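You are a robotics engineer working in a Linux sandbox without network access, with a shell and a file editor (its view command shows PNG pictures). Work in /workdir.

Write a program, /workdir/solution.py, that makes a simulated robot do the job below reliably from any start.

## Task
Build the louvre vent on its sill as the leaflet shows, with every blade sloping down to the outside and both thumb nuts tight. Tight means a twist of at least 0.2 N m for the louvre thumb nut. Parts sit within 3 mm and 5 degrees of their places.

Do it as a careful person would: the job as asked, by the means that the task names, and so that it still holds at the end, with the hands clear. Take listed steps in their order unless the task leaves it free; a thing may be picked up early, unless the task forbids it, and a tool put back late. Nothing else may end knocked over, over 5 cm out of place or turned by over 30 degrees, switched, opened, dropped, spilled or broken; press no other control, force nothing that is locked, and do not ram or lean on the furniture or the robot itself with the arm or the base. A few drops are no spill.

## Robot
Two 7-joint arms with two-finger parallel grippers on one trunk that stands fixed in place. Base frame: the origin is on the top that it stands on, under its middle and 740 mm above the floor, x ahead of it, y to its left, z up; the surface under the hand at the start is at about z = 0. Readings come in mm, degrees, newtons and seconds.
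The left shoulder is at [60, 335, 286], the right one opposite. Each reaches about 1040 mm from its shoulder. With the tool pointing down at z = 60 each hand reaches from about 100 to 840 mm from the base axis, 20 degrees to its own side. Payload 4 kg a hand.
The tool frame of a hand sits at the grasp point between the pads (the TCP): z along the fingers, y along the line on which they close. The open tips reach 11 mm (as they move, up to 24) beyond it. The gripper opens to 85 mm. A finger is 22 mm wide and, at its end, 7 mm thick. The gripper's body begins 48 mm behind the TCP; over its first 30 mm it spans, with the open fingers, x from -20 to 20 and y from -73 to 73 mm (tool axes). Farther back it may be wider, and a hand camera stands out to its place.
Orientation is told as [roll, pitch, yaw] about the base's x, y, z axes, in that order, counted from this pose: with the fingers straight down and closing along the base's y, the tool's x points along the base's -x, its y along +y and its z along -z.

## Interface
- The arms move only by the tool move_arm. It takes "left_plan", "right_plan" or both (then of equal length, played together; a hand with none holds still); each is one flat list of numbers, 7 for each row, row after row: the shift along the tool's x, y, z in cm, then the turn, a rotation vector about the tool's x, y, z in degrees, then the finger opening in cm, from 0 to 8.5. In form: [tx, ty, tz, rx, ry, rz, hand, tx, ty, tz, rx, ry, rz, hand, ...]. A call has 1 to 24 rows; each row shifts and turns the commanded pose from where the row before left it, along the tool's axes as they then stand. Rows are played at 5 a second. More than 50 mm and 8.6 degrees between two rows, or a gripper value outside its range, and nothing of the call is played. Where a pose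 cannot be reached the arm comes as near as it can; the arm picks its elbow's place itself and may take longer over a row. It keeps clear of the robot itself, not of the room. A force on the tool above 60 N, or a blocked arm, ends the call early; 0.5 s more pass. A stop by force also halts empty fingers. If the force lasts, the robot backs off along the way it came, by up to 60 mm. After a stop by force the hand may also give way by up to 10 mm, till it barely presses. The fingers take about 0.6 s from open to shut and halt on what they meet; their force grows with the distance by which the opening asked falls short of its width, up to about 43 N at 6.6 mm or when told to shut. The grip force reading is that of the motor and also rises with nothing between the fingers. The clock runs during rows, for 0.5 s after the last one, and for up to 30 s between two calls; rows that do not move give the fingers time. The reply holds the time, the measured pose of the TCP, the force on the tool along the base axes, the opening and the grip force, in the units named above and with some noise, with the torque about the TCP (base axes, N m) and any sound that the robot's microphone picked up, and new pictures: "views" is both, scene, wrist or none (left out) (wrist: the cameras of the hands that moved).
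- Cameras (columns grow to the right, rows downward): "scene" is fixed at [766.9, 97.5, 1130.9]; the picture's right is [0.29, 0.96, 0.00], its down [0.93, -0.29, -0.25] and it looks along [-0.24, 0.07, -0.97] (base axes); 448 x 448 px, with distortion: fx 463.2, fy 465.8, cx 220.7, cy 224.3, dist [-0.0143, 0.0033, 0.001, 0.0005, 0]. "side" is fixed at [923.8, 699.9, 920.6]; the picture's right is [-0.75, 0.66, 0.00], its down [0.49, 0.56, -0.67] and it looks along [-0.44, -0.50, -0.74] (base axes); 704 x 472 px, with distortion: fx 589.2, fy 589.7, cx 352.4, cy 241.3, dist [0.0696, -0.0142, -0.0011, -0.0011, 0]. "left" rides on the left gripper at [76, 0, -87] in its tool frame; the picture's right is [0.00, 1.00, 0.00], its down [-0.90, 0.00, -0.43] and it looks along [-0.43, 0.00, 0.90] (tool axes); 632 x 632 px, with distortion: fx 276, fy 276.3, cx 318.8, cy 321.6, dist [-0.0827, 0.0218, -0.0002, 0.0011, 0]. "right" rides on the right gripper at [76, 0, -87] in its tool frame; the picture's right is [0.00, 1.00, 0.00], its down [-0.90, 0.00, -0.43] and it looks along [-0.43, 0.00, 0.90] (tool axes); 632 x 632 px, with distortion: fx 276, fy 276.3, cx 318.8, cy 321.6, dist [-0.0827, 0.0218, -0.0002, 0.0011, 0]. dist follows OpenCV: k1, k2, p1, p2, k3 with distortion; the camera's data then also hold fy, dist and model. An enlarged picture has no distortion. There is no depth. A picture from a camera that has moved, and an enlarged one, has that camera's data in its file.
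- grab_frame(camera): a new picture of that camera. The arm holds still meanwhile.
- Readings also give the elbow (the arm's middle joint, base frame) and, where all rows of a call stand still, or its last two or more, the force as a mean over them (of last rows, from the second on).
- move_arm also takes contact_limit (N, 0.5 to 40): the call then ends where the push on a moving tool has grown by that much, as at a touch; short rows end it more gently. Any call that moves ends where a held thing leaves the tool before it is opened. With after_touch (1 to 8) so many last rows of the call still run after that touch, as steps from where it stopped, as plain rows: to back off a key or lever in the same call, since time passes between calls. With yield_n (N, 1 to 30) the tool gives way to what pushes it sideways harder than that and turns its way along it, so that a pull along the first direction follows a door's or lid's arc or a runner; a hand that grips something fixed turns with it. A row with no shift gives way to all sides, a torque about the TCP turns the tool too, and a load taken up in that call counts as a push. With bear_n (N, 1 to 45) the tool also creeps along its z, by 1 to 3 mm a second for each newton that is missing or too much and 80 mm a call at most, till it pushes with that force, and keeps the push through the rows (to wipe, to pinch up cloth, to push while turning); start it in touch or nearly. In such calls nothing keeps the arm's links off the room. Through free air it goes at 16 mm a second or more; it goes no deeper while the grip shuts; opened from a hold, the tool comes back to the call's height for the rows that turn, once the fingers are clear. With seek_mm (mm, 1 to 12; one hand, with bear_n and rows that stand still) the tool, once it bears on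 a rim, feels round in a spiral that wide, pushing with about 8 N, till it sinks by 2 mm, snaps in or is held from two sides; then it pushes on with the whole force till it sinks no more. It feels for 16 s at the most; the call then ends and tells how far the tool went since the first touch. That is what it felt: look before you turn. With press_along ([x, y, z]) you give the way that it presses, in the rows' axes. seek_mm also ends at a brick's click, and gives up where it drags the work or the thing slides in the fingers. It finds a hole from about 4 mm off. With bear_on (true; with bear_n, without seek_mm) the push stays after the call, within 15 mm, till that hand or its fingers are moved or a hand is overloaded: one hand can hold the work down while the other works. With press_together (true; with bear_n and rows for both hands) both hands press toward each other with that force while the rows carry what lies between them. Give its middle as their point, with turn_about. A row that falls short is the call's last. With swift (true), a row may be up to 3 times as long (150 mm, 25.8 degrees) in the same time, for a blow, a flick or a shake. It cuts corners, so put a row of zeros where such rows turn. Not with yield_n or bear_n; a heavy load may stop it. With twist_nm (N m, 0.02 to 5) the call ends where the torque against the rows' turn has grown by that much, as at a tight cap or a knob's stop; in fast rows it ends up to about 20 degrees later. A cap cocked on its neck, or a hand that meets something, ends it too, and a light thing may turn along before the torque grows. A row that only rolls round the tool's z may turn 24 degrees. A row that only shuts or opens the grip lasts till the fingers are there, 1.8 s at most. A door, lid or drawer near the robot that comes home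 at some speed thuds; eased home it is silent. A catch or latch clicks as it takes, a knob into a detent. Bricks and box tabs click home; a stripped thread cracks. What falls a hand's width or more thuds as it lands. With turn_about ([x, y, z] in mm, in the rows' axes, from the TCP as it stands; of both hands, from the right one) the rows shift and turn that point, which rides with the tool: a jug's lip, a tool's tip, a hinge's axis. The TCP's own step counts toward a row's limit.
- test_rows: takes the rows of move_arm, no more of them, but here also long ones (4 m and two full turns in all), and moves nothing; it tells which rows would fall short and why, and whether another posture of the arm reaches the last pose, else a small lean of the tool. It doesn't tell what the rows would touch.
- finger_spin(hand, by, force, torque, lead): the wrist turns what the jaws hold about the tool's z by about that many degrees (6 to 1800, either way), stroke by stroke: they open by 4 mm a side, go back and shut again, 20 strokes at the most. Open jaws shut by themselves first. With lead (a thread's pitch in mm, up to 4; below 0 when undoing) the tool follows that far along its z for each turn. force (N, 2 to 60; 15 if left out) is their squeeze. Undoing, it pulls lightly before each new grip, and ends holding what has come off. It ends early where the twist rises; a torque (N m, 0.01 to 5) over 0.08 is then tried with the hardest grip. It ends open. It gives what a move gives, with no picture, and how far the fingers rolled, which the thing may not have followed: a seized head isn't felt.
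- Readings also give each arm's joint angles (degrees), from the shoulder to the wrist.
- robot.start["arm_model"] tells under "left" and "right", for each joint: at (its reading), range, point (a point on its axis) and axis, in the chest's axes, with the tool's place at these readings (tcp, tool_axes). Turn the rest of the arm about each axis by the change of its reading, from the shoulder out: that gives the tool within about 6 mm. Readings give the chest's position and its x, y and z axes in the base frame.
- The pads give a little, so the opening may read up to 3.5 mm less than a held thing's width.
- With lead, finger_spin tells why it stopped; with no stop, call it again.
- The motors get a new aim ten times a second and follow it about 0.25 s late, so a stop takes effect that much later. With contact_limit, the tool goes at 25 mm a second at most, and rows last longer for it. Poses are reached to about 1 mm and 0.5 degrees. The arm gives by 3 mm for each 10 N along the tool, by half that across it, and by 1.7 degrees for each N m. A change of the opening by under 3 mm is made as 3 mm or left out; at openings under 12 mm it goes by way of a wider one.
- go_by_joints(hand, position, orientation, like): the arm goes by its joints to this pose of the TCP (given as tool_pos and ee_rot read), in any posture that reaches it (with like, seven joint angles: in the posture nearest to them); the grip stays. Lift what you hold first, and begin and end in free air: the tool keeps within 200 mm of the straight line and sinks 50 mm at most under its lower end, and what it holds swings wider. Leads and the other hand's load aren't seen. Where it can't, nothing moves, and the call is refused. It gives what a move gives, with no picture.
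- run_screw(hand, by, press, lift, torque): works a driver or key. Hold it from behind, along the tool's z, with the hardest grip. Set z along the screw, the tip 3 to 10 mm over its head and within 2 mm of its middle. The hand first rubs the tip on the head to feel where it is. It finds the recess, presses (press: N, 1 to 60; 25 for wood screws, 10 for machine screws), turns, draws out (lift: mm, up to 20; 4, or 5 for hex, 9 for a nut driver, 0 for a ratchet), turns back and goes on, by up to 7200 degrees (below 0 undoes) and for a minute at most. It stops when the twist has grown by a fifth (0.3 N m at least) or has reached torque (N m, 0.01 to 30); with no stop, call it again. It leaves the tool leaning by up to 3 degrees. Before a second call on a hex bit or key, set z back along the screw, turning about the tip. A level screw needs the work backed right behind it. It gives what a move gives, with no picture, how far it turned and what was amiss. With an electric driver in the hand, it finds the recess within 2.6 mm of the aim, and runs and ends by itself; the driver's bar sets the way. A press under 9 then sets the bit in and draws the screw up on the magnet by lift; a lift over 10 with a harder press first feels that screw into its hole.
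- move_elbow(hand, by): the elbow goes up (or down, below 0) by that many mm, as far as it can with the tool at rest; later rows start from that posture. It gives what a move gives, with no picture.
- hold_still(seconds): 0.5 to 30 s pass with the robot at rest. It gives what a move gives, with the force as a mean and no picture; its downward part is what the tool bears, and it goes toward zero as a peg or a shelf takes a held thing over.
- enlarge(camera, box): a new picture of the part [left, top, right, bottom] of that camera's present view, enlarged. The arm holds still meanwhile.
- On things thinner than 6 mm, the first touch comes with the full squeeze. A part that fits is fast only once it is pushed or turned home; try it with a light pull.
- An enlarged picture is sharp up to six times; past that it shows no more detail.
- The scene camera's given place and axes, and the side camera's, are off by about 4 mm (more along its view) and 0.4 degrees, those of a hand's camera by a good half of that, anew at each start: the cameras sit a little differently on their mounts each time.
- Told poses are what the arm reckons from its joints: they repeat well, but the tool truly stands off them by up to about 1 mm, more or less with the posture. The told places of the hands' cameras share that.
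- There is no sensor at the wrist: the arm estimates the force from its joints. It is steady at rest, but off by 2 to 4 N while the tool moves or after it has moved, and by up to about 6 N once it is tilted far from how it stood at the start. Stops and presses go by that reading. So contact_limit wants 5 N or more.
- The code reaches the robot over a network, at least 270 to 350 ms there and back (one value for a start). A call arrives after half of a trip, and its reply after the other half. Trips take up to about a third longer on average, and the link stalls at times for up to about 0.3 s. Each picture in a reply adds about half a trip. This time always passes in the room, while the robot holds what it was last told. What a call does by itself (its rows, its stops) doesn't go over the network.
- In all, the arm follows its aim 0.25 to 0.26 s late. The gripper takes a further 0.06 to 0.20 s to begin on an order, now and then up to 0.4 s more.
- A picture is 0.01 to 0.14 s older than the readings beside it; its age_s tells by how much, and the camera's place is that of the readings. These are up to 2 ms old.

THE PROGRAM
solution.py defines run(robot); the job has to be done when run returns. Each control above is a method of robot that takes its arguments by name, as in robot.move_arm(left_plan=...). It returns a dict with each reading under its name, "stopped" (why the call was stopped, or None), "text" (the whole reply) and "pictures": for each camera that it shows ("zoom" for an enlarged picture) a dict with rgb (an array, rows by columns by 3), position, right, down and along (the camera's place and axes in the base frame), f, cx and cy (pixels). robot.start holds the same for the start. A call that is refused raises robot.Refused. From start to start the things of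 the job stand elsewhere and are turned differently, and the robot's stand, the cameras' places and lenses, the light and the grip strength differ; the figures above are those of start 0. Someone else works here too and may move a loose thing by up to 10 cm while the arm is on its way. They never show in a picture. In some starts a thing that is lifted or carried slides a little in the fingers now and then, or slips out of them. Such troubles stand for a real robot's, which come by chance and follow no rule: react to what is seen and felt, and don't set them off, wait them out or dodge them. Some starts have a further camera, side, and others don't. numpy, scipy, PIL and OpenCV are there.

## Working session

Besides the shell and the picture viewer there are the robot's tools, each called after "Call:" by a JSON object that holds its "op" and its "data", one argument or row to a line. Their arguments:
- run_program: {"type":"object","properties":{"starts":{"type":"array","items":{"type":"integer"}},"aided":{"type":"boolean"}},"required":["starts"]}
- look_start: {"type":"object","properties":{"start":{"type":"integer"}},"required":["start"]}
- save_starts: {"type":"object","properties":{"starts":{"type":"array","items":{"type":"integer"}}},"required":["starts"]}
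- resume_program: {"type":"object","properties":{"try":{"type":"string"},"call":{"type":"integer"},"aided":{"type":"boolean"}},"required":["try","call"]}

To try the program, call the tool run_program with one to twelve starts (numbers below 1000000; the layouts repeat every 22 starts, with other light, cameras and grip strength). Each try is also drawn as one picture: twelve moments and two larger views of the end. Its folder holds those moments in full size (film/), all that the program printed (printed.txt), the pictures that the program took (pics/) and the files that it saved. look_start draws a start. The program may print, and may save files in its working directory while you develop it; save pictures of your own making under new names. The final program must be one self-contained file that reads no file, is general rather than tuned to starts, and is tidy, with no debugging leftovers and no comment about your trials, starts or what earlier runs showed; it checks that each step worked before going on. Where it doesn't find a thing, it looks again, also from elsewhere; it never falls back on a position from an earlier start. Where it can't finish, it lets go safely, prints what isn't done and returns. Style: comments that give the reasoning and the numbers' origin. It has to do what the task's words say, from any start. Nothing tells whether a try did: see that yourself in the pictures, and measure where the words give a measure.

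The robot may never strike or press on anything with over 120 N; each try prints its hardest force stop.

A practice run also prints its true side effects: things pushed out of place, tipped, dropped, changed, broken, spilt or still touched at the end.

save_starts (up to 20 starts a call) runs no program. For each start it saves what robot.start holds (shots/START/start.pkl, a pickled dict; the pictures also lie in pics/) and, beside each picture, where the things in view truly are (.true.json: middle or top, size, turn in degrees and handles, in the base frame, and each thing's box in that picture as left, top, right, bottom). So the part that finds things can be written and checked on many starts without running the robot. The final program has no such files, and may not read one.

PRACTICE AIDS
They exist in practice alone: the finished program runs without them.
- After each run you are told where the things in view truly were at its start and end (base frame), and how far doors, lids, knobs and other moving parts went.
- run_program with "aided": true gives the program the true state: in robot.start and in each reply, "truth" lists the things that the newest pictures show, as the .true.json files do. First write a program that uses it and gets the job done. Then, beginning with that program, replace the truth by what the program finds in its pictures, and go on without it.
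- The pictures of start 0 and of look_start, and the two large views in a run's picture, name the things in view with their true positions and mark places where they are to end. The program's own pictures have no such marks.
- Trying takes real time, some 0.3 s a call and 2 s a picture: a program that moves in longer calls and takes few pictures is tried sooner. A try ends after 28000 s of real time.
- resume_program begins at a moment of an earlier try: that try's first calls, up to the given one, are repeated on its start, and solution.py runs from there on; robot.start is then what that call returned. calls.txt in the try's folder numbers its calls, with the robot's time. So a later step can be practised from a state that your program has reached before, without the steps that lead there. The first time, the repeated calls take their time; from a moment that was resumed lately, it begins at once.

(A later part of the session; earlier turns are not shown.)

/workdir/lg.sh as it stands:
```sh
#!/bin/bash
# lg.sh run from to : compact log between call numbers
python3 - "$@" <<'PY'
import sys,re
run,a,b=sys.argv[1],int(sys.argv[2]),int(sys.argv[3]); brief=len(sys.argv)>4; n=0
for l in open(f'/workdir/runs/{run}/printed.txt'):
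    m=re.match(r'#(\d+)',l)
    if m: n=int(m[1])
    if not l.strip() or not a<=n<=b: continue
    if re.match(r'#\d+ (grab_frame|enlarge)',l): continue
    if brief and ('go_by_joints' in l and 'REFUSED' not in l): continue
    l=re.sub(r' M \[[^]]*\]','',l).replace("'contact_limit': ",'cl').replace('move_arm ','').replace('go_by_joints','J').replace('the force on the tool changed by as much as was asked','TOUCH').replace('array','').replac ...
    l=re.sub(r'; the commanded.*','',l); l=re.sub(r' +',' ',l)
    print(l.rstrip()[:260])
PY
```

```bash
cd /workdir && ./lg.sh 021_start254 262 345 b | grep -v "locate\| frame"; echo; ./lg.sh 021_start257 378 420 b
```

```text
#264 991s left {cl14} [366.3,-96.9,207.4] [-0.1,15.0,75.9] F [1.2,1.8,-2.3] gap 61.1 0.1
#266 994s left {cl14} [365.8,-96.5,151.1] [0.0,15.0,75.9] F [2.1,2.5,-1.7] gap 61.1 0.0
#267 996s left {} [365.8,-96.5,151.2] [0.0,15.0,75.9] F [2.8,2.7,-1.4] gap 45.1 32.7
#268 1007s left {cl14} [366.1,-95.4,384.3] [-0.1,15.0,75.9] F [0.4,1.2,-3.6] gap 45.1 32.5
 held channel 0.38 1.0 [-0.48 0.7 -1.01 0.09 0.12 0.11]
#272 1014s left {cl14} [540.6,419.4,352.4] [-0.3,15.0,135.1] F [2.6,1.5,-1.9] gap 34.7 0.0 heard: thud | stopped in row 2 (left hand): the held thing left the tool
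#273 1015s left {} [540.6,419.3,352.4] [-0.3,15.0,135.1] F [2.7,1.7,-1.5] gap 60.8 0.0
setback: it slipped out of the left hand
=== fitted 10 at call 273
#274 1017s left {cl14} [541.0,418.7,384.8] [-0.3,15.0,135.1] F [-0.1,1.2,-2.1] gap 60.8 0.0
 hunt channel [(0.57,([541.,421., 80.])),(0.24,([270.,432., 80.]))]
 identify channel [0.53,0.07,0.08,0.09] [541.19 420.84 0. 0. 0. 135. ]
=== fitted 10 at call 288
 PLAN ('black holder',-1,3) black holder True right 0.86 lean 25.0 25.0 [344.08 -14.49 20. ]
#293 1108s right {cl14} [347.6,-25.6,88.3] [-0.1,-25.0,112.2] F [0.9,-0.5,-0.8] gap 56.3 0.0
#295 1112s right {cl14} [347.8,-25.5,32.9] [0.0,-25.0,112.2] F [0.1,0.2,0.0] gap 56.3 0.0
#296 1114s right {} [347.8,-25.4,33.3] [-0.1,-25.0,111.7] F [0.4,-0.6,0.4] gap 40.0 32.2
#297 1124s right {cl14} [348.0,-25.6,266.4] [-0.1,-25.0,111.7] F [1.1,0.3,-3.8] gap 40.0 32.2
 held black holder 0.54 0.99 [ 0.31 0.36 -1.63 0.11 0.04 -0.06]
#301 1131s right {cl14} [350.2,51.5,234.0] [0.3,-24.7,89.5] F [-0.6,0.6,0.2] gap 40.0 32.3
#302 1136s right {cl8} [350.1,52.2,199.6] [0.3,-24.6,89.4] F [1.1,-3.2,-0.4] gap 40.0 31.8
#303 1138s right {cl20} [349.8,52.1,176.9] [0.3,-24.8,89.5] F [2.5,-2.2,1.2] gap 40.0 32.3
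#304 1140s right {cl8} [350.0,52.1,172.9] [0.1,-24.8,89.5] F [0.2,-5.2,6.0] gap 40.0 32.0
 at seat [ 0.34 0.42 0.39 0.01 0.24 -0.32]
#305 1142s right {} [349.7,52.1,172.9] [0.1,-24.8,89.6] F [2.0,-0.9,-0.4] gap 56.3 0.0
#306 1144s right {cl14} [349.2,52.5,202.5] [0.5,-25.0,89.3] F [1.1,-0.4,-2.2] gap 56.3 0.0
#307 1147s right {cl14} [349.4,52.7,256.0] [0.5,-25.0,89.4] F [0.4,0.2,-2.5] gap 56.3 0.0
 seated black holder 0.49 0.84 [ 0.83 0.6 0.17 -0.1 -0.2 0.06]
=== fitted 11 at call 308
 PLAN ('blade',0,3) blade True left 0.38 lean 15.0 37.7 [567.14 193.96 30.5 ]
#314 1176s left {cl14} [565.4,189.6,112.5] [0.1,-15.1,92.6] F [2.6,1.8,-2.2] gap 20.8 0.0
#316 1180s left {cl14} [565.4,189.5,57.4] [-0.3,-14.9,92.7] F [3.8,3.8,-2.1] gap 20.8 0.1
#317 1181s left {} [565.7,189.5,57.7] [-0.3,-14.9,92.8] F [4.0,3.7,-1.8] gap 4.5 29.8
#318 1191s left {cl14} [565.1,190.8,283.4] [-0.3,-14.8,92.7] F [2.6,1.1,-2.0] gap 4.5 29.2
 held blade 0 0.61 [-2.75 -0.21 -5.2 0.09 2.65 0.29]
#324 1202s left {cl14} [339.6,166.0,220.4] [-36.5,-14.0,100.6] F [2.1,0.4,-3.8] gap 4.5 29.7
#325 1206s left {cl8} [339.2,165.5,191.1] [-36.2,-13.9,100.4] F [2.0,3.4,-1.8] gap 4.5 29.4 stopped in row 12 (left hand): TOUCH
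#326 1208s left {cl8} [337.7,164.8,186.2] [-35.9,-14.2,100.0] F [-0.4,2.9,-0.9] gap 4.5 29.6 stopped in row 7 (left hand): TOUCH
blade: it does not get down to its ledges
#327 1210s left {cl14} [341.1,166.0,220.3] [-36.6,-14.5,100.9] F [1.9,3.1,-1.5] gap 4.5 29.4
#328 1213s left {cl14} [339.2,166.7,273.4] [-36.1,-12.7,99.1] F [1.2,2.2,-2.3] gap 4.5 29.4
 held blade 0 1.0 [-4.06 -0.34 -6.42 0.07 2.81 0.52]
#333 1220s left {cl14} [340.4,164.8,219.6] [-36.5,-13.8,100.5] F [1.6,0.9,-1.3] gap 4.5 30.3
#334 1223s left {cl8} [340.4,165.0,188.4] [-36.2,-14.0,101.0] F [-2.5,1.9,0.3] gap 4.5 29.5 stopped in row 12 (left hand): TOUCH
#335 1225s left {cl8} [339.2,163.9,185.9] [-36.5,-14.5,100.7] F [-1.5,2.8,0.4] gap 4.5 29.8 stopped in row 6 (left hand): TOUCH
blade: it does not get down to its ledges
#336 1228s left {cl14} [341.9,166.6,219.0] [-35.8,-14.1,101.0] F [2.0,3.2,-2.8] gap 4.5 29.3
#337 1231s left {cl14} [340.5,167.4,273.6] [-35.7,-12.2,98.8] F [2.7,3.2,-2.0] gap 4.5 29.4
 held blade 0 0.98 [-3.27 -0.15 -6.74 -0.1 2.11 0.4 ]
#343 1248s left {cl14} [564.5,188.7,74.7] [0.1,-17.1,92.8] F [3.1,0.4,-1.9] gap 4.5 29.5
#344 1252s left {cl8} [565.5,189.2,57.3] [-0.1,-17.1,93.2] F [2.8,1.7,-0.2] gap 4.5 29.3 stopped in row 17 (left hand): TOUCH
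 at seat [0.48 0.12 7.84 0.11 0.01 0.14]
#345 1254s left {} [565.6,189.4,57.2] [0.0,-17.0,93.3] F [2.6,1.7,0.4] gap 20.8 0.0

#378 1366s right {cl14} [352.8,-143.0,227.5] [0.0,-1.6,135.3] F [0.4,-0.1,-1.4] gap 52.0 19.8
#379 1371s right {cl8} [353.2,-142.5,198.9] [0.1,-1.9,135.2] F [0.3,-0.7,4.7] gap 52.0 19.7
 at seat [ 0.01 -0.21 0.39 -0.01 -0.1 0.07]
#380 1373s right {} [353.0,-142.5,199.1] [0.1,-1.8,135.2] F [1.1,1.2,0.5] gap 68.8 0.2
#381 1375s right {cl14} [352.9,-142.3,228.5] [0.1,-1.8,135.2] F [1.2,1.4,-2.4] gap 68.8 0.1
#382 1377s right {cl14} [352.3,-142.0,251.0] [0.1,-1.8,135.2] F [0.4,-1.5,-1.6] gap 68.8 0.1
 frame 0.9 [-0.21 -0.55 -0.38 0.02 0.01 0.08]
 seated head 0.65 0.98 [ 0.58 0.3 0.24 -0.17 0.16 0.08]
=== fitted 15 at call 383
 PLAN ('nut',1,0) nut True right 0.94 lean 0.0 0.0 [ 692.6 -265.39 8. ]
 locate nut 0.61 0.96 [ 0.25 1.21 -0. 0. -0. 0. ]
#386 1396s right {cl14} [692.9,-265.7,83.2] [0.6,0.0,-89.7] F [1.4,0.2,0.3] gap 42.8 0.1
 locate nut 0.8 0.89 [-0.18 -0.69 0. -0. -0. 0. ]
#388 1400s right {cl14} [692.6,-265.5,27.9] [-0.1,0.0,-90.1] F [0.3,1.4,0.7] gap 42.8 0.1
#389 1402s right {} [692.8,-265.5,28.3] [0.0,0.0,-90.1] F [0.5,1.4,0.6] gap 26.8 19.6
#390 1404s right {cl14} [693.1,-265.5,67.5] [0.8,0.1,-90.1] F [1.6,-0.5,-1.4] gap 18.7 0.0 stopped in row 2 (right hand): the held thing left the tool
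#391 1406s right {} [693.3,-265.4,67.7] [0.8,0.1,-90.1] F [1.6,-0.5,-1.5] gap 42.8 0.1
setback: it slipped out of the right hand
=== fitted 15 at call 391
#392 1414s right {cl14} [692.5,-265.4,262.6] [4.9,0.5,-90.1] F [0.8,2.0,-1.7] gap 42.8 0.1
 hunt nut [(0.66,([ 654.,-256., 8.])),(0.11,([ 480.,-106., 8.])),(0.37,([ 654.,-260., 14.])),(0.14,([ 482.,-101., 14.])),(0.6,([ 655.,-256., 8.])),(0.11,([544.,-39., 8.]))]
 identify nut [0.39,0.17,0.42] [ 654.63 -256.94 16. 0. 180. 0. ]
 locate nut 0.42 0.5 [-0.04 0.15 -0. -0. -0. -0. ]
```

```bash
cd /workdir && ./lg.sh 021_start244 208 236 b; echo; ./lg.sh 021_start248 275 300 b; grep -h -A1 REFUSED runs/021*/printed.txt | grep -v "^\[" | cut -c1-250
```

```text
#208 745s right {} [603.8,-276.4,32.4] [0.0,-35.3,134.8] F [0.5,-0.5,1.9] gap 40.0 41.9
#209 755s right {cl14} [604.5,-276.5,270.8] [-8.4,-28.4,139.3] F [0.3,-0.1,0.5] gap 40.0 42.6
 frame 0.89 [1.13 0.09 0.42 0.07 0.01 0.02]
 held black holder 0.34 0.87 [-2.01 0.56 -1.7 -0.02 12.54 0.01]
#214 762s right {cl14} [425.2,-211.9,232.5] [0.0,-47.7,135.2] F [-0.2,-2.6,0.5] gap 40.0 41.8
#215 764s right {cl8} [425.5,-211.8,229.0] [0.0,-47.6,135.1] F [0.4,-1.1,2.2] gap 40.0 41.8 stopped in row 6 (right hand): TOUCH
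#216 772s right {'bear_n': 10,'seek_mm': 3} [430.0,-212.2,209.1] [0.9,-46.6,134.5] F [0.4,-2.3,1.6] gap 40.0 42.4 stopped in row 2 (right hand): it sank and bears again,or is held from two sides
#217 774s right {cl8} [430.0,-212.4,209.2] [0.7,-47.0,134.6] F [-0.6,-1.7,2.9] gap 40.0 42.1 stopped in row 4 (right hand): TOUCH
#218 791s right {'bear_n': 10,'seek_mm': 3} [431.2,-210.8,209.1] [0.7,-46.6,133.7] F [3.5,-8.2,6.5] gap 40.0 42.1
#219 793s right {cl8} [430.7,-211.5,209.3] [1.0,-47.0,134.2] F [-1.5,-3.1,3.5] gap 40.0 42.3 stopped in row 4 (right hand): TOUCH
#220 810s right {'bear_n': 10,'seek_mm': 3} [431.8,-215.9,206.5] [0.9,-47.2,133.4] F [-6.3,1.0,8.6] gap 40.0 42.2
#221 812s right {cl8} [430.4,-214.5,206.1] [0.7,-47.0,134.6] F [-3.8,-0.8,0.5] gap 40.0 42.3 stopped in row 4 (right hand): TOUCH
black holder: it does not go on
#222 814s right {cl14} [426.3,-213.6,231.9] [0.4,-47.9,134.8] F [0.0,-1.3,0.6] gap 40.0 42.3
#223 816s right {cl14} [427.2,-215.9,265.1] [0.2,-35.5,134.8] F [-0.9,-0.9,0.5] gap 40.0 42.1
 frame 0.9 [ 0.59 -0.67 -0.18 0.08 0.02 -0.11]
 held black holder 0.31 0.96 [-1.28 0.31 -1.07 -0. 4.14 0.07]
#227 820s right {cl14} [425.7,-211.8,232.6] [0.0,-39.0,134.9] F [-0.2,-0.8,1.1] gap 40.0 41.9
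#228 826s right {cl8} [425.7,-212.0,198.8] [0.1,-38.8,134.9] F [1.8,-3.9,1.8] gap 40.0 42.2
#229 829s right {cl20} [425.1,-211.6,135.4] [0.0,-38.9,134.9] F [1.0,-4.0,2.0] gap 40.0 41.9
#230 831s right {cl8} [425.3,-211.7,131.7] [0.0,-38.9,134.9] F [1.9,-4.0,1.6] gap 40.0 42.7 stopped in row 5 (right hand): TOUCH
 at seat [ 0.73 -0.29 1.25 -0.03 0.22 -0.08]
#231 833s right {} [424.6,-211.0,131.6] [0.0,-38.9,134.9] F [0.2,-1.5,0.4] gap 56.3 0.1
#232 834s right {cl14} [424.1,-209.7,161.5] [0.0,-38.9,134.9] F [-0.2,-0.4,0.8] gap 56.3 0.0
#233 839s right {cl14} [423.9,-210.6,255.9] [0.0,-38.9,135.0] F [0.0,-1.4,0.7] gap 56.3 0.1
 frame 0.85 [ 0.9 -0.44 0.37 0.1 -0.02 -0.06]
 seated black holder 0.64 0.99 [ 0.78 -0.44 0.4 -0.08 -0.12 0.09]
=== fitted 8 at call 234
 PLAN ('blade',0,2) blade True left 0.64 lean 0.0 35.0 [428.4 -2.99 30.5 ]

 frame 0.84 [ 0.92 0.11 -0.16 0.07 -0.08 0.05]
 held grey holder 0.64 0.95 [ 0.17 -0.07 -0.12 -0.13 -0.26 -0.06]
#278 990s left {cl14} [312.5,171.7,232.8] [0.1,40.1,45.4] F [1.9,0.3,-2.5] gap 40.0 35.5
#279 995s left {cl8} [313.0,172.7,199.3] [0.1,40.4,45.3] F [-0.9,-1.9,-1.7] gap 40.0 35.4
#280 998s left {cl20} [312.9,172.8,135.7] [0.1,40.1,45.3] F [-0.5,-3.1,-2.2] gap 40.0 34.8
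#281 1000s left {cl8} [313.0,172.5,132.1] [-0.3,40.1,44.9] F [-0.9,-3.5,-1.8] gap 40.0 35.7 stopped in row 5 (left hand): TOUCH
 at seat [ 0.54 0.06 0.98 -0.16 -0.08 -0.06]
#282 1002s left {} [314.2,173.4,131.9] [-0.3,40.1,44.9] F [1.5,-0.5,-3.2] gap 56.4 0.0
#283 1004s left {cl14} [315.4,174.6,161.7] [-0.3,40.1,44.9] F [1.9,-0.1,-3.9] gap 56.4 0.1
#284 1008s left {cl14} [316.0,174.5,256.2] [-0.3,40.1,44.9] F [2.0,0.6,-4.1] gap 56.4 0.1
 frame 0.84 [ 1.39 0.4 -0.48 0.09 -0.1 0.07]
 seated grey holder 0.58 0.9 [ 0.43 -0.28 3.39 -0.2 -0.34 -0.11]
setback: the grey holder is not seen in its place
=== fitted 6 at call 285
 seated grey holder 0.67 0.63 [ 0.84 -0.24 1.55 -0.61 -0.09 0. ]
=== fitted 7 at call 292
 PLAN ('black holder',-1,2) black holder True right 0.49 lean 35.0 35.0 [ 184.21 -172.75 20. ]
 locate black holder 0.74 0.91 [-0.32 -0.05 -0. -0. -0. -0.46]
#298 1062s right {cl14} [188.5,-172.7,88.2] [-0.1,35.0,7.1] F [0.1,0.4,3.2] gap 56.0 0.0
 locate black holder 0.77 0.99 [ 0.76 0.18 0. -0. -0. -0.37]
#300 1066s right {cl14} [189.1,-172.8,32.5] [-0.1,35.0,7.1] F [-0.7,1.0,1.0] gap 56.0 0.2
REFUSED go_by_joints it found no way there; nothing moved {'position': [424.0, -227.0, 315.0], 'like': [58.0, 38.0, 0.0, 54.0, 2.0, 71.0, -5.0]}
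#69 286s move_arm left {} [430.2, -223.5, 314.5] [2.1, 17.3, 134.6] F [0.7, 1.5, -0.4] M [0.0, 0.04, -0.29] gap 40.0 42.3 
--
--
REFUSED go_by_joints it found no way there; nothing moved {'position': [438.0, 197.0, 392.0], 'like': [64.0, 55.0, -6.0, 5.0, 28.0, 114.0, -53.0]}
#109 468s move_arm right {} [436.7, 196.6, 392.4] [6.3, 20.2, -177.6] F [1.4, -1.6, -1.7] M [0.14, 0.06, 0.02] gap 4.5 30.0 
--
--
REFUSED go_by_joints it found no way there; nothing moved {'position': [516.0, -149.0, 339.0], 'like': [62.0, 29.0, 24.0, 71.0, -11.0, 53.0, -2.0]}
#93 375s move_arm left {} [518.3, -150.8, 337.0] [4.1, 29.0, 149.6] F [1.0, -0.5, 0.2] M [0.04, 0.21, -0.09] gap 40.1 39.2 
--
```

```bash
cd /workdir && wc -l src/*.py && cat src/a_base.py src/b_shapes.py
```

```text
   160 src/a_base.py
   206 src/b_shapes.py
   393 src/c_vision.py
   357 src/d_arm.py
   192 src/e_plan.py
   250 src/f_job.py
   418 src/g_build.py
    88 src/z_dev.py
  2064 total
"""Builds the louvre vent as its leaflet shows.

Order: four times a pair of holders and a blade, then the two jamb channels, the head and the
two thumb nuts.  Every part is found by fitting its edges to hand-camera pictures, looked at
again just before it is gripped, measured in the fingers, set down by touch and checked by eye.

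Lengths are mm, angles degrees, forces N.  Poses are 4 x 4 matrices in the robot's base frame.
The sill's own frame: x runs from the black holders' post to the grey holders' post, y points
to the inside (away from the OUTSIDE label), z is up and starts on the table.
"""
import collections
import contextlib
import copy
import functools
import heapq
import itertools

import cv2
import numpy as np
from scipy import ndimage
from scipy.spatial import ConvexHull
from scipy.spatial.transform import Rotation

cv2.setNumThreads(1)    # the pictures are small: more threads only wait for each other

X, Y, Z = np.eye(3)
DOWN = np.diag([-1.0, 1.0, -1.0])   # the tool's axes when its orientation reads [0, 0, 0]


class Trouble(Exception):
    """A step did not work; the text says what was seen or felt."""


class Refusal(Trouble):
    """The robot would not take a call."""


class Slipped(Trouble):
    """What a hand held has left its fingers."""


# ------------------------------------------------------------------------------------ geometry

def unit(v):
    v = np.asarray(v, float)
    return v / np.linalg.norm(v, axis=-1, keepdims=True)


def pose(position=(0, 0, 0), axes=None):
    T = np.eye(4)
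    T[:3, 3] = position
    if axes is not None:
        T[:3, :3] = axes
    return T


def shift(x=0.0, y=0.0, z=0.0):
    return pose((x, y, z))


def turn(axis, degrees):
    return pose(axes=Rotation.from_rotvec(np.asarray(axis) * degrees, degrees=True).as_matrix())


def twist(six):
    """The small motion with this shift and rotation vector."""
    return pose(six[:3], Rotation.from_rotvec(six[3:], degrees=True).as_matrix())


def inverse(T):
    return pose(-T[:3, :3].T @ T[:3, 3], T[:3, :3].T)


def carry(T, points):
    return np.asarray(points) @ T[:3, :3].T + T[:3, 3]


def apart(A, B):
    """Shift and rotation vector that lead from pose A to pose B, in A's axes."""
    D = inverse(A) @ B
    return np.r_[D[:3, 3], Rotation.from_matrix(D[:3, :3]).as_rotvec(degrees=True)]


def between(A, B, share):
    return A @ twist(apart(A, B) * share)


def distance(A, B):
    return float(np.linalg.norm(A[:3, 3] - B[:3, 3]))


def angle(A, B):
    return float(np.linalg.norm(apart(A, B)[3:]))


def ramp(value, low, high):
    return np.clip((value - low) / (high - low), 0, 1)


def box(x, y, z, T=np.eye(4)):
    """A box between these limits as 15 numbers: middle, half sizes, axes."""
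    limits = np.sort(np.array([x, y, z], float), axis=1)
    return np.r_[carry(T, limits.mean(1)), (limits[:, 1] - limits[:, 0]) / 2, T[:3, :3].ravel()]


def column(x, y, radius, z):
    """An upright eight-sided column as four boxes."""
    return np.array([box((-radius, radius), (-0.42 * radius, 0.42 * radius), z, shift(x, y) @ turn(Z, a))
                     for a in range(0, 180, 45)])


def move_boxes(T, boxes):
    """Boxes (k, 15) carried by one pose, or by n poses to give (n, k, 15)."""
    R, t = T[..., None, :3, :3], T[..., None, :3, 3]
    middle = (R @ boxes[:, :3, None])[..., 0] + t
    axes = R @ boxes[:, 6:].reshape(-1, 3, 3)
    return np.concatenate([middle, np.broadcast_to(boxes[:, 3:6], middle.shape),
                           axes.reshape(middle.shape[:-1] + (9,))], -1)


def box_corners(b):
    signs = np.array(list(itertools.product((-1, 1), repeat=3)))
    return (signs * b[3:6]) @ b[6:].reshape(3, 3).T + b[:3]


def box_planes(b):
    normals = np.r_[b[6:].reshape(3, 3).T, -b[6:].reshape(3, 3).T]
    return np.c_[normals, -normals @ b[:3] - np.tile(b[3:6], 2)]


def point_gaps(points, boxes):
    """Distances (n, k) from points to boxes."""
    local = np.einsum('nki,kij->nkj', points[:, None] - boxes[:, :3], boxes[:, 6:].reshape(-1, 3, 3))
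    return np.linalg.norm(np.maximum(np.abs(local) - boxes[:, 3:6], 0), axis=-1)


def box_gaps(a, b):
    """Gaps between boxes, pair by pair: the widest along the 15 axes that can separate them."""
    Ra, Rb = a[:, 6:].reshape(-1, 3, 3).swapaxes(1, 2), b[:, 6:].reshape(-1, 3, 3).swapaxes(1, 2)
    crossed = np.cross(Ra[:, :, None], Rb[:, None]).reshape(-1, 9, 3)
    size = np.linalg.norm(crossed, axis=-1, keepdims=True)
    axes = np.concatenate([Ra, Rb, crossed / np.maximum(size, 1e-3)], 1)
    gap = np.abs(axes @ (b[:, :3] - a[:, :3])[..., None])
    gap -= np.abs(axes @ Ra.swapaxes(1, 2)) @ a[:, 3:6, None] + np.abs(axes @ Rb.swapaxes(1, 2)) @ b[:, 3:6, None]
    gap[:, 6:][size < 1e-3] = -np.inf
    return gap[..., 0].max(1)


def blocked(points, eye, solids):
    """Which points have one of these convex solids (arrays of planes) between them and the eye."""
    hidden = np.zeros(len(points), bool)
    for planes in solids:
        height = points @ planes[:, :3].T + planes[:, 3] + 0.1
        slope = (eye - points) @ planes[:, :3].T
        share = -height / np.where(np.abs(slope) < 1e-9, 1e-9, slope)
        enter = np.where(slope < 0, share, 0).max(1).clip(0)
        hidden |= enter < np.where(slope >= 0, share, 1).min(1).clip(None, 1)
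    return hidden


# --------------------------------------------------------------------------------------- parts
# All sizes were triangulated from enlarged hand-camera pictures of the parts.

SILL_TOP = 20.0
POST_X = 112.5          # the posts stand this far either side of the sill's middle
POST_TOP = 179.5
STUD_TOP = 198.0
PITCH = 40.0            # a holder's height
FRAME_TOP = SILL_TOP + 4 * PITCH
HEAD_FOOT = FRAME_TOP - 7   # the head's skirt reaches down over the channels
NUT_FOOT = HEAD_FOOT + 12
THREAD_START = 192.0    # a nut drops this far over its stud before the thread takes
RACK_FLOOR = 8.0        # the blades' lower edges in their rack
SLOTS = (-52.5, -17.5, 17.5, 52.5)


def prism(axis, low, high, outline):
    """Corners of a convex outline, given in the other two axes, drawn out along an axis."""
    return np.array([np.insert(np.array(p, float), axis, end) for end in (low, high) for p in outline])


def block(x, y, z):
    return box_corners(box(x, y, z))


def circle(radius, x=0.0, y=0.0, sides=16):
    a = np.arange(sides) * 2 * np.pi / sides
    return np.c_[x + radius * np.cos(a), y + radius * np.sin(a)]


def drawn(outline, z, up=1):
    """A closed line on a level face: the rim of a hole, say."""
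    return np.c_[outline, np.full(len(outline), z)], up * Z


class Shape:
    """A part as convex solids, with the edges that a camera can see on it.

    points, tangents: samples of the edges; faces: the normals of the two faces at each;
    inside: points well within the outline from any side; boxes: what the planner keeps clear of;
    stripes: for a thing that is told by its stripes, points on them and points between them.
    """

    def __init__(self, colour, solids, rims, boxes, spacing, stripes=None):
        self.colour, self.stripes = colour, stripes
        self.boxes = np.array(boxes)
        self.corners = np.concatenate(solids)
        self.middle = (self.corners.min(0) + self.corners.max(0)) / 2
        self.radius = np.linalg.norm(self.corners - self.middle, axis=1).max()
        hulls = [ConvexHull(s) for s in solids]
        self.solids = [np.unique(h.equations.round(6), axis=0) for h in hulls]
        edges = []
        for k, hull in enumerate(hulls):
            for i, j in zip(*np.nonzero(hull.neighbors > np.arange(len(hull.neighbors))[:, None])):
                normals = hull.equations[[i, hull.neighbors[i, j]], :3]
                if normals[0] @ normals[1] < 0.999:
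                    edges.append((*hull.points[np.delete(hull.simplices[i], j)], normals, k))
        for line, normal in rims:
            edges += [(a, b, np.array([normal, normal]), -1) for a, b in zip(line, np.roll(line, 1, 0))]
        samples = []
        for a, b, normals, owner in edges:
            n = max(1, round(np.linalg.norm(b - a) / spacing))
            for p in a + (b - a) * (np.arange(n)[:, None] + 0.5) / n:
                # Where two solids meet there is a seam, not an edge.
                if owner < 0 or not any(k != owner and (s[:, :3] @ p + s[:, 3]).max() < 0.05
                                        for k, s in enumerate(self.solids)):
                    samples.append((p, unit(b - a), normals, owner < 0, np.linalg.norm(b - a) / n))
        self.points, self.tangents, self.faces, self.rim, self.length = map(np.array, zip(*samples))
        self.sharp = self.rim | ((self.faces[:, 0] * self.faces[:, 1]).sum(1) < 0.76)
        random = np.random.default_rng(0)
        cloud = random.uniform(self.corners.min(0), self.corners.max(0), (4000, 3))
        within = np.any([(cloud @ s[:, :3].T + s[:, 3]).max(1) < 0 for s in self.solids], 0)
        self.inside = stripes[0] if stripes else cloud[within][:48]

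    def edges_seen(self, T, eye, others=()):
        """Indices of the edge samples that show from the eye, and which of them are outline."""
        local = carry(inverse(T), eye)
        facing = (self.faces * unit(local - self.points)[:, None]).sum(-1) > 0.02
        outline = facing[:, 0] != facing[:, 1]
        index = np.nonzero(outline | (self.sharp & facing[:, 0]))[0]
        index = index[~blocked(self.points[index], local, self.solids)]
        index = index[~blocked(carry(T, self.points[index]), eye, others)]
        return index, outline[index]


def holder_shape(side, colour):
    """Origin: the foot of the bore.  The ledge faces -side * x and falls toward -y at 45 degrees."""
    ledge = (-21 * side, -10 * side)
    solids = [prism(1, -20, 20, [(x * side, z) for x, z in ((-10, 0), (10, 0), (10, 40), (-8, 40), (-10, 37))]),
              prism(0, *ledge, [(-14, 0), (20, 0), (20, 34), (16, 34), (-14, 4)]),
              prism(0, *ledge, [(-20, 0), (-14, 0), (-14, 4), (-20, 10)])]
    bore = [(-4.3, -9.3), (4.3, -9.3), (4.3, 9.3), (-4.3, 9.3)]
    return Shape(colour, solids, [drawn(bore, 40), drawn(bore, 0, -1)],
                 [box((-10, 10), (-20, 20), (0, 40)), box(ledge, (-20, 20), (0, 34))], 2.5)


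def sill_shape():
    end = POST_X + 28
    solids = [prism(0, -end, end, [(28, 0), (28, SILL_TOP), (-25, SILL_TOP), (-34, 14), (-34, 0)])]
    boxes, rims = [box((-end - 16, end + 16), (-50, 44), (0, 12)), box((-end, end), (-34, 28), (0, SILL_TOP))], []
    for s in (-1, 1):
        x = s * POST_X
        solids.append(prism(0, x - 4, x + 4, [(-9, SILL_TOP), (9, SILL_TOP), (9, POST_TOP - 4), (6.5, POST_TOP),
                                              (-6.5, POST_TOP), (-9, POST_TOP - 4)]))
        solids.append(np.r_[prism(2, POST_TOP, STUD_TOP - 1, circle(3, x)), drawn(circle(2, x), STUD_TOP)[0]])
        boxes += [box((x - 4, x + 4), (-9, 9), (0, POST_TOP)), box((x - 3, x + 3), (-3, 3), (0, STUD_TOP))]
        # The wooden stops at the corners, each with a hexagon screw.
        for y, t in ((28.2, 1), (-34.2, -1)):
            solids.append(block((s * (end - 22), s * (end + 0.2)), (y, y + 16 * t), (0, 10)))
            solids.append(block((s * (end + 0.2), s * (end + 16.2)), (y - 10 * t, y + 16 * t), (0, 10)))
            rims.append(drawn(circle(2.7, s * (end + 8.2), y + 8 * t, 6), 12))
    return Shape('green', solids, rims, boxes, 4.0)


def channel_shape():
    """Origin: the middle of its foot.  It is open toward +x; the flanges' ends are chamfered."""
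    solids = [block((-16, -14), (-22.5, 22.5), (0, 160))]
    solids += [prism(2, 0, 160, [(x, s * y) for x, y in ((-14, 20.5), (13, 20.5), (16, 22), (16, 22.5), (-14, 22.5))])
               for s in (-1, 1)]
    return Shape('green', solids, [], [box((-16, 16), (-22.5, 22.5), (0, 160))], 4.0)


# The leaflet is an A3 board that leans back by 30 degrees; its origin is the middle of its foot.
LEAN_BACK = turn(X, -30)
# Its dark patches (left, right, bottom, top, how dark): title, the two large views, the 12 steps.
PRINT = [(-197, -7, 274, 293, 0.8), (-18, 58, 20, 78, 0.8), (86, 195, 33, 57, 1.0), (82, 163, 84, 92, 0.5)] + [
    (80 * (k % 5) + a, 80 * (k % 5) + b, c - 87.5 * (k // 5), d - 87.5 * (k // 5), share) for k in range(12)
    for a, b, c, d, share in ((-192, -130, 193, 222, 0.55), (-190, -132, 222, 238, 0.25),
                              (-200, -192, 253, 270, 0.7), (-165, -123, 253, 270, 0.4))]
SHAPES = {
    'grey holder': holder_shape(1, 'grey'),
    'black holder': holder_shape(-1, 'black'),
    'sill': sill_shape(),
    'channel': channel_shape(),
    'blade': Shape('cream', [block((-101, 101), (-2.25, 2.25), (0, 45))], [],
                   [box((-101, 101), (-2, 2), (0, 45))], 3.0),
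    'rack': Shape('cream', [block((-101, 101), (y - 2, y + 2), (RACK_FLOOR, RACK_FLOOR + 45)) for y in SLOTS], [],
                  [box((-80, 80), (-75, 75), (0, 25))], 5.0,
                  [np.array(list(itertools.product(range(-88, 89, 16), ys, [RACK_FLOOR + 45]))) for ys in (SLOTS, (-35, 0, 35))]),
    'head': Shape('green', [block((-128.5, 128.5), (-26, 26), (0, 12))],
                  [drawn(circle(3.8, s * POST_X, 0, 12), 12) for s in (-1, 1)],
                  [box((-128.5, 128.5), (-26, 26), (0, 12))], 4.0),
    'nut': Shape('brass', [np.r_[prism(2, 6, 15.2, circle(13.6, sides=24)), drawn(circle(12.9, sides=24), 16)[0]],
                           prism(2, 0, 6, circle(7))],
                 [drawn(circle(3.4, sides=12), 16), drawn(circle(3.4, sides=12), 0, -1)],
                 [box((-13, 13), (-13, 13), (0, 16))], 3.0),
    'leaflet': Shape('cream', [carry(LEAN_BACK, block((-210, 210), (0, 2), (1, 302)))], [],
                     [box((-212, 212), (-2, 6), (0, 304), LEAN_BACK), box((-212, 212), (80, 190), (0, 130))], 12.0),
}


def resting(kind):
    """The poses in which a part can lie on the table, its middle over the origin; upright first."""
    shape = SHAPES[kind]
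    downs = {'holder': (-Z, X, -X, Y, -Y, Z), 'nut': (-Z, X, Z), 'channel': (-Z, X, -X, Y), 'blade': (-Y,)}
    poses = [pose(axes=Rotation.align_vectors([-Z], [down])[0].as_matrix()) @ pose(-shape.middle)
             for down in downs.get(kind.split()[-1], (-Z,))]
    return [shift(z=-carry(T, shape.corners)[:, 2].min()) @ T for T in poses]


def twins(kind, T):
    """The poses that look just like this one, but call for other grasps."""
    turns = {'blade': (X, (0, 180)), 'channel': (X, (0, 180)), 'nut': (Z, range(0, 180, 30))}
    axis, angles = turns.get(kind, (Z, (0,)))
    return [T @ pose(SHAPES[kind].middle) @ turn(axis, a) @ pose(-SHAPES[kind].middle) for a in angles]


def quarter_turns(kind, T):
    """0 for a part that stands upright, 1 on its side, 2 on its head.  A blade is used as it lies."""
    return 0 if kind == 'blade' else min(round(np.arccos(U[2, 2].clip(-1, 1)) * 2 / np.pi) for U in twins(kind, T))


def spins_freely(kind, T):
    return kind == 'nut' and T[2, 2] ** 2 > 0.9


class Thing:
    """Something on the table.  Its pose is where it was last seen or put."""

    def __init__(self, kind, where):
        self.kind, self.shape, self.pose = kind, SHAPES[kind], where
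        self.faint = False      # it was once taken for gone while it was there

    def middle(self):
        return carry(self.pose, self.shape.middle)

    def boxes(self):
        return move_boxes(self.pose, self.shape.boxes)

    def solids(self):
        # The rack is known by the blades in it, but these are things of their own.
        return [] if self.kind == 'rack' else [planes @ inverse(self.pose) for planes in self.shape.solids]


def joined(things):
    """One shape, in the base frame, with the edges and solids of all these things."""
    whole = copy.copy(things[0].shape)
    whole.points = np.concatenate([carry(t.pose, t.shape.points) for t in things])
    for name in ('tangents', 'faces'):
        setattr(whole, name, np.concatenate([getattr(t.shape, name) @ t.pose[:3, :3].T for t in things]))
    for name in ('rim', 'sharp', 'length'):
        setattr(whole, name, np.concatenate([getattr(t.shape, name) for t in things]))
    whole.solids = [planes for t in things for planes in t.solids()]
    return whole
```

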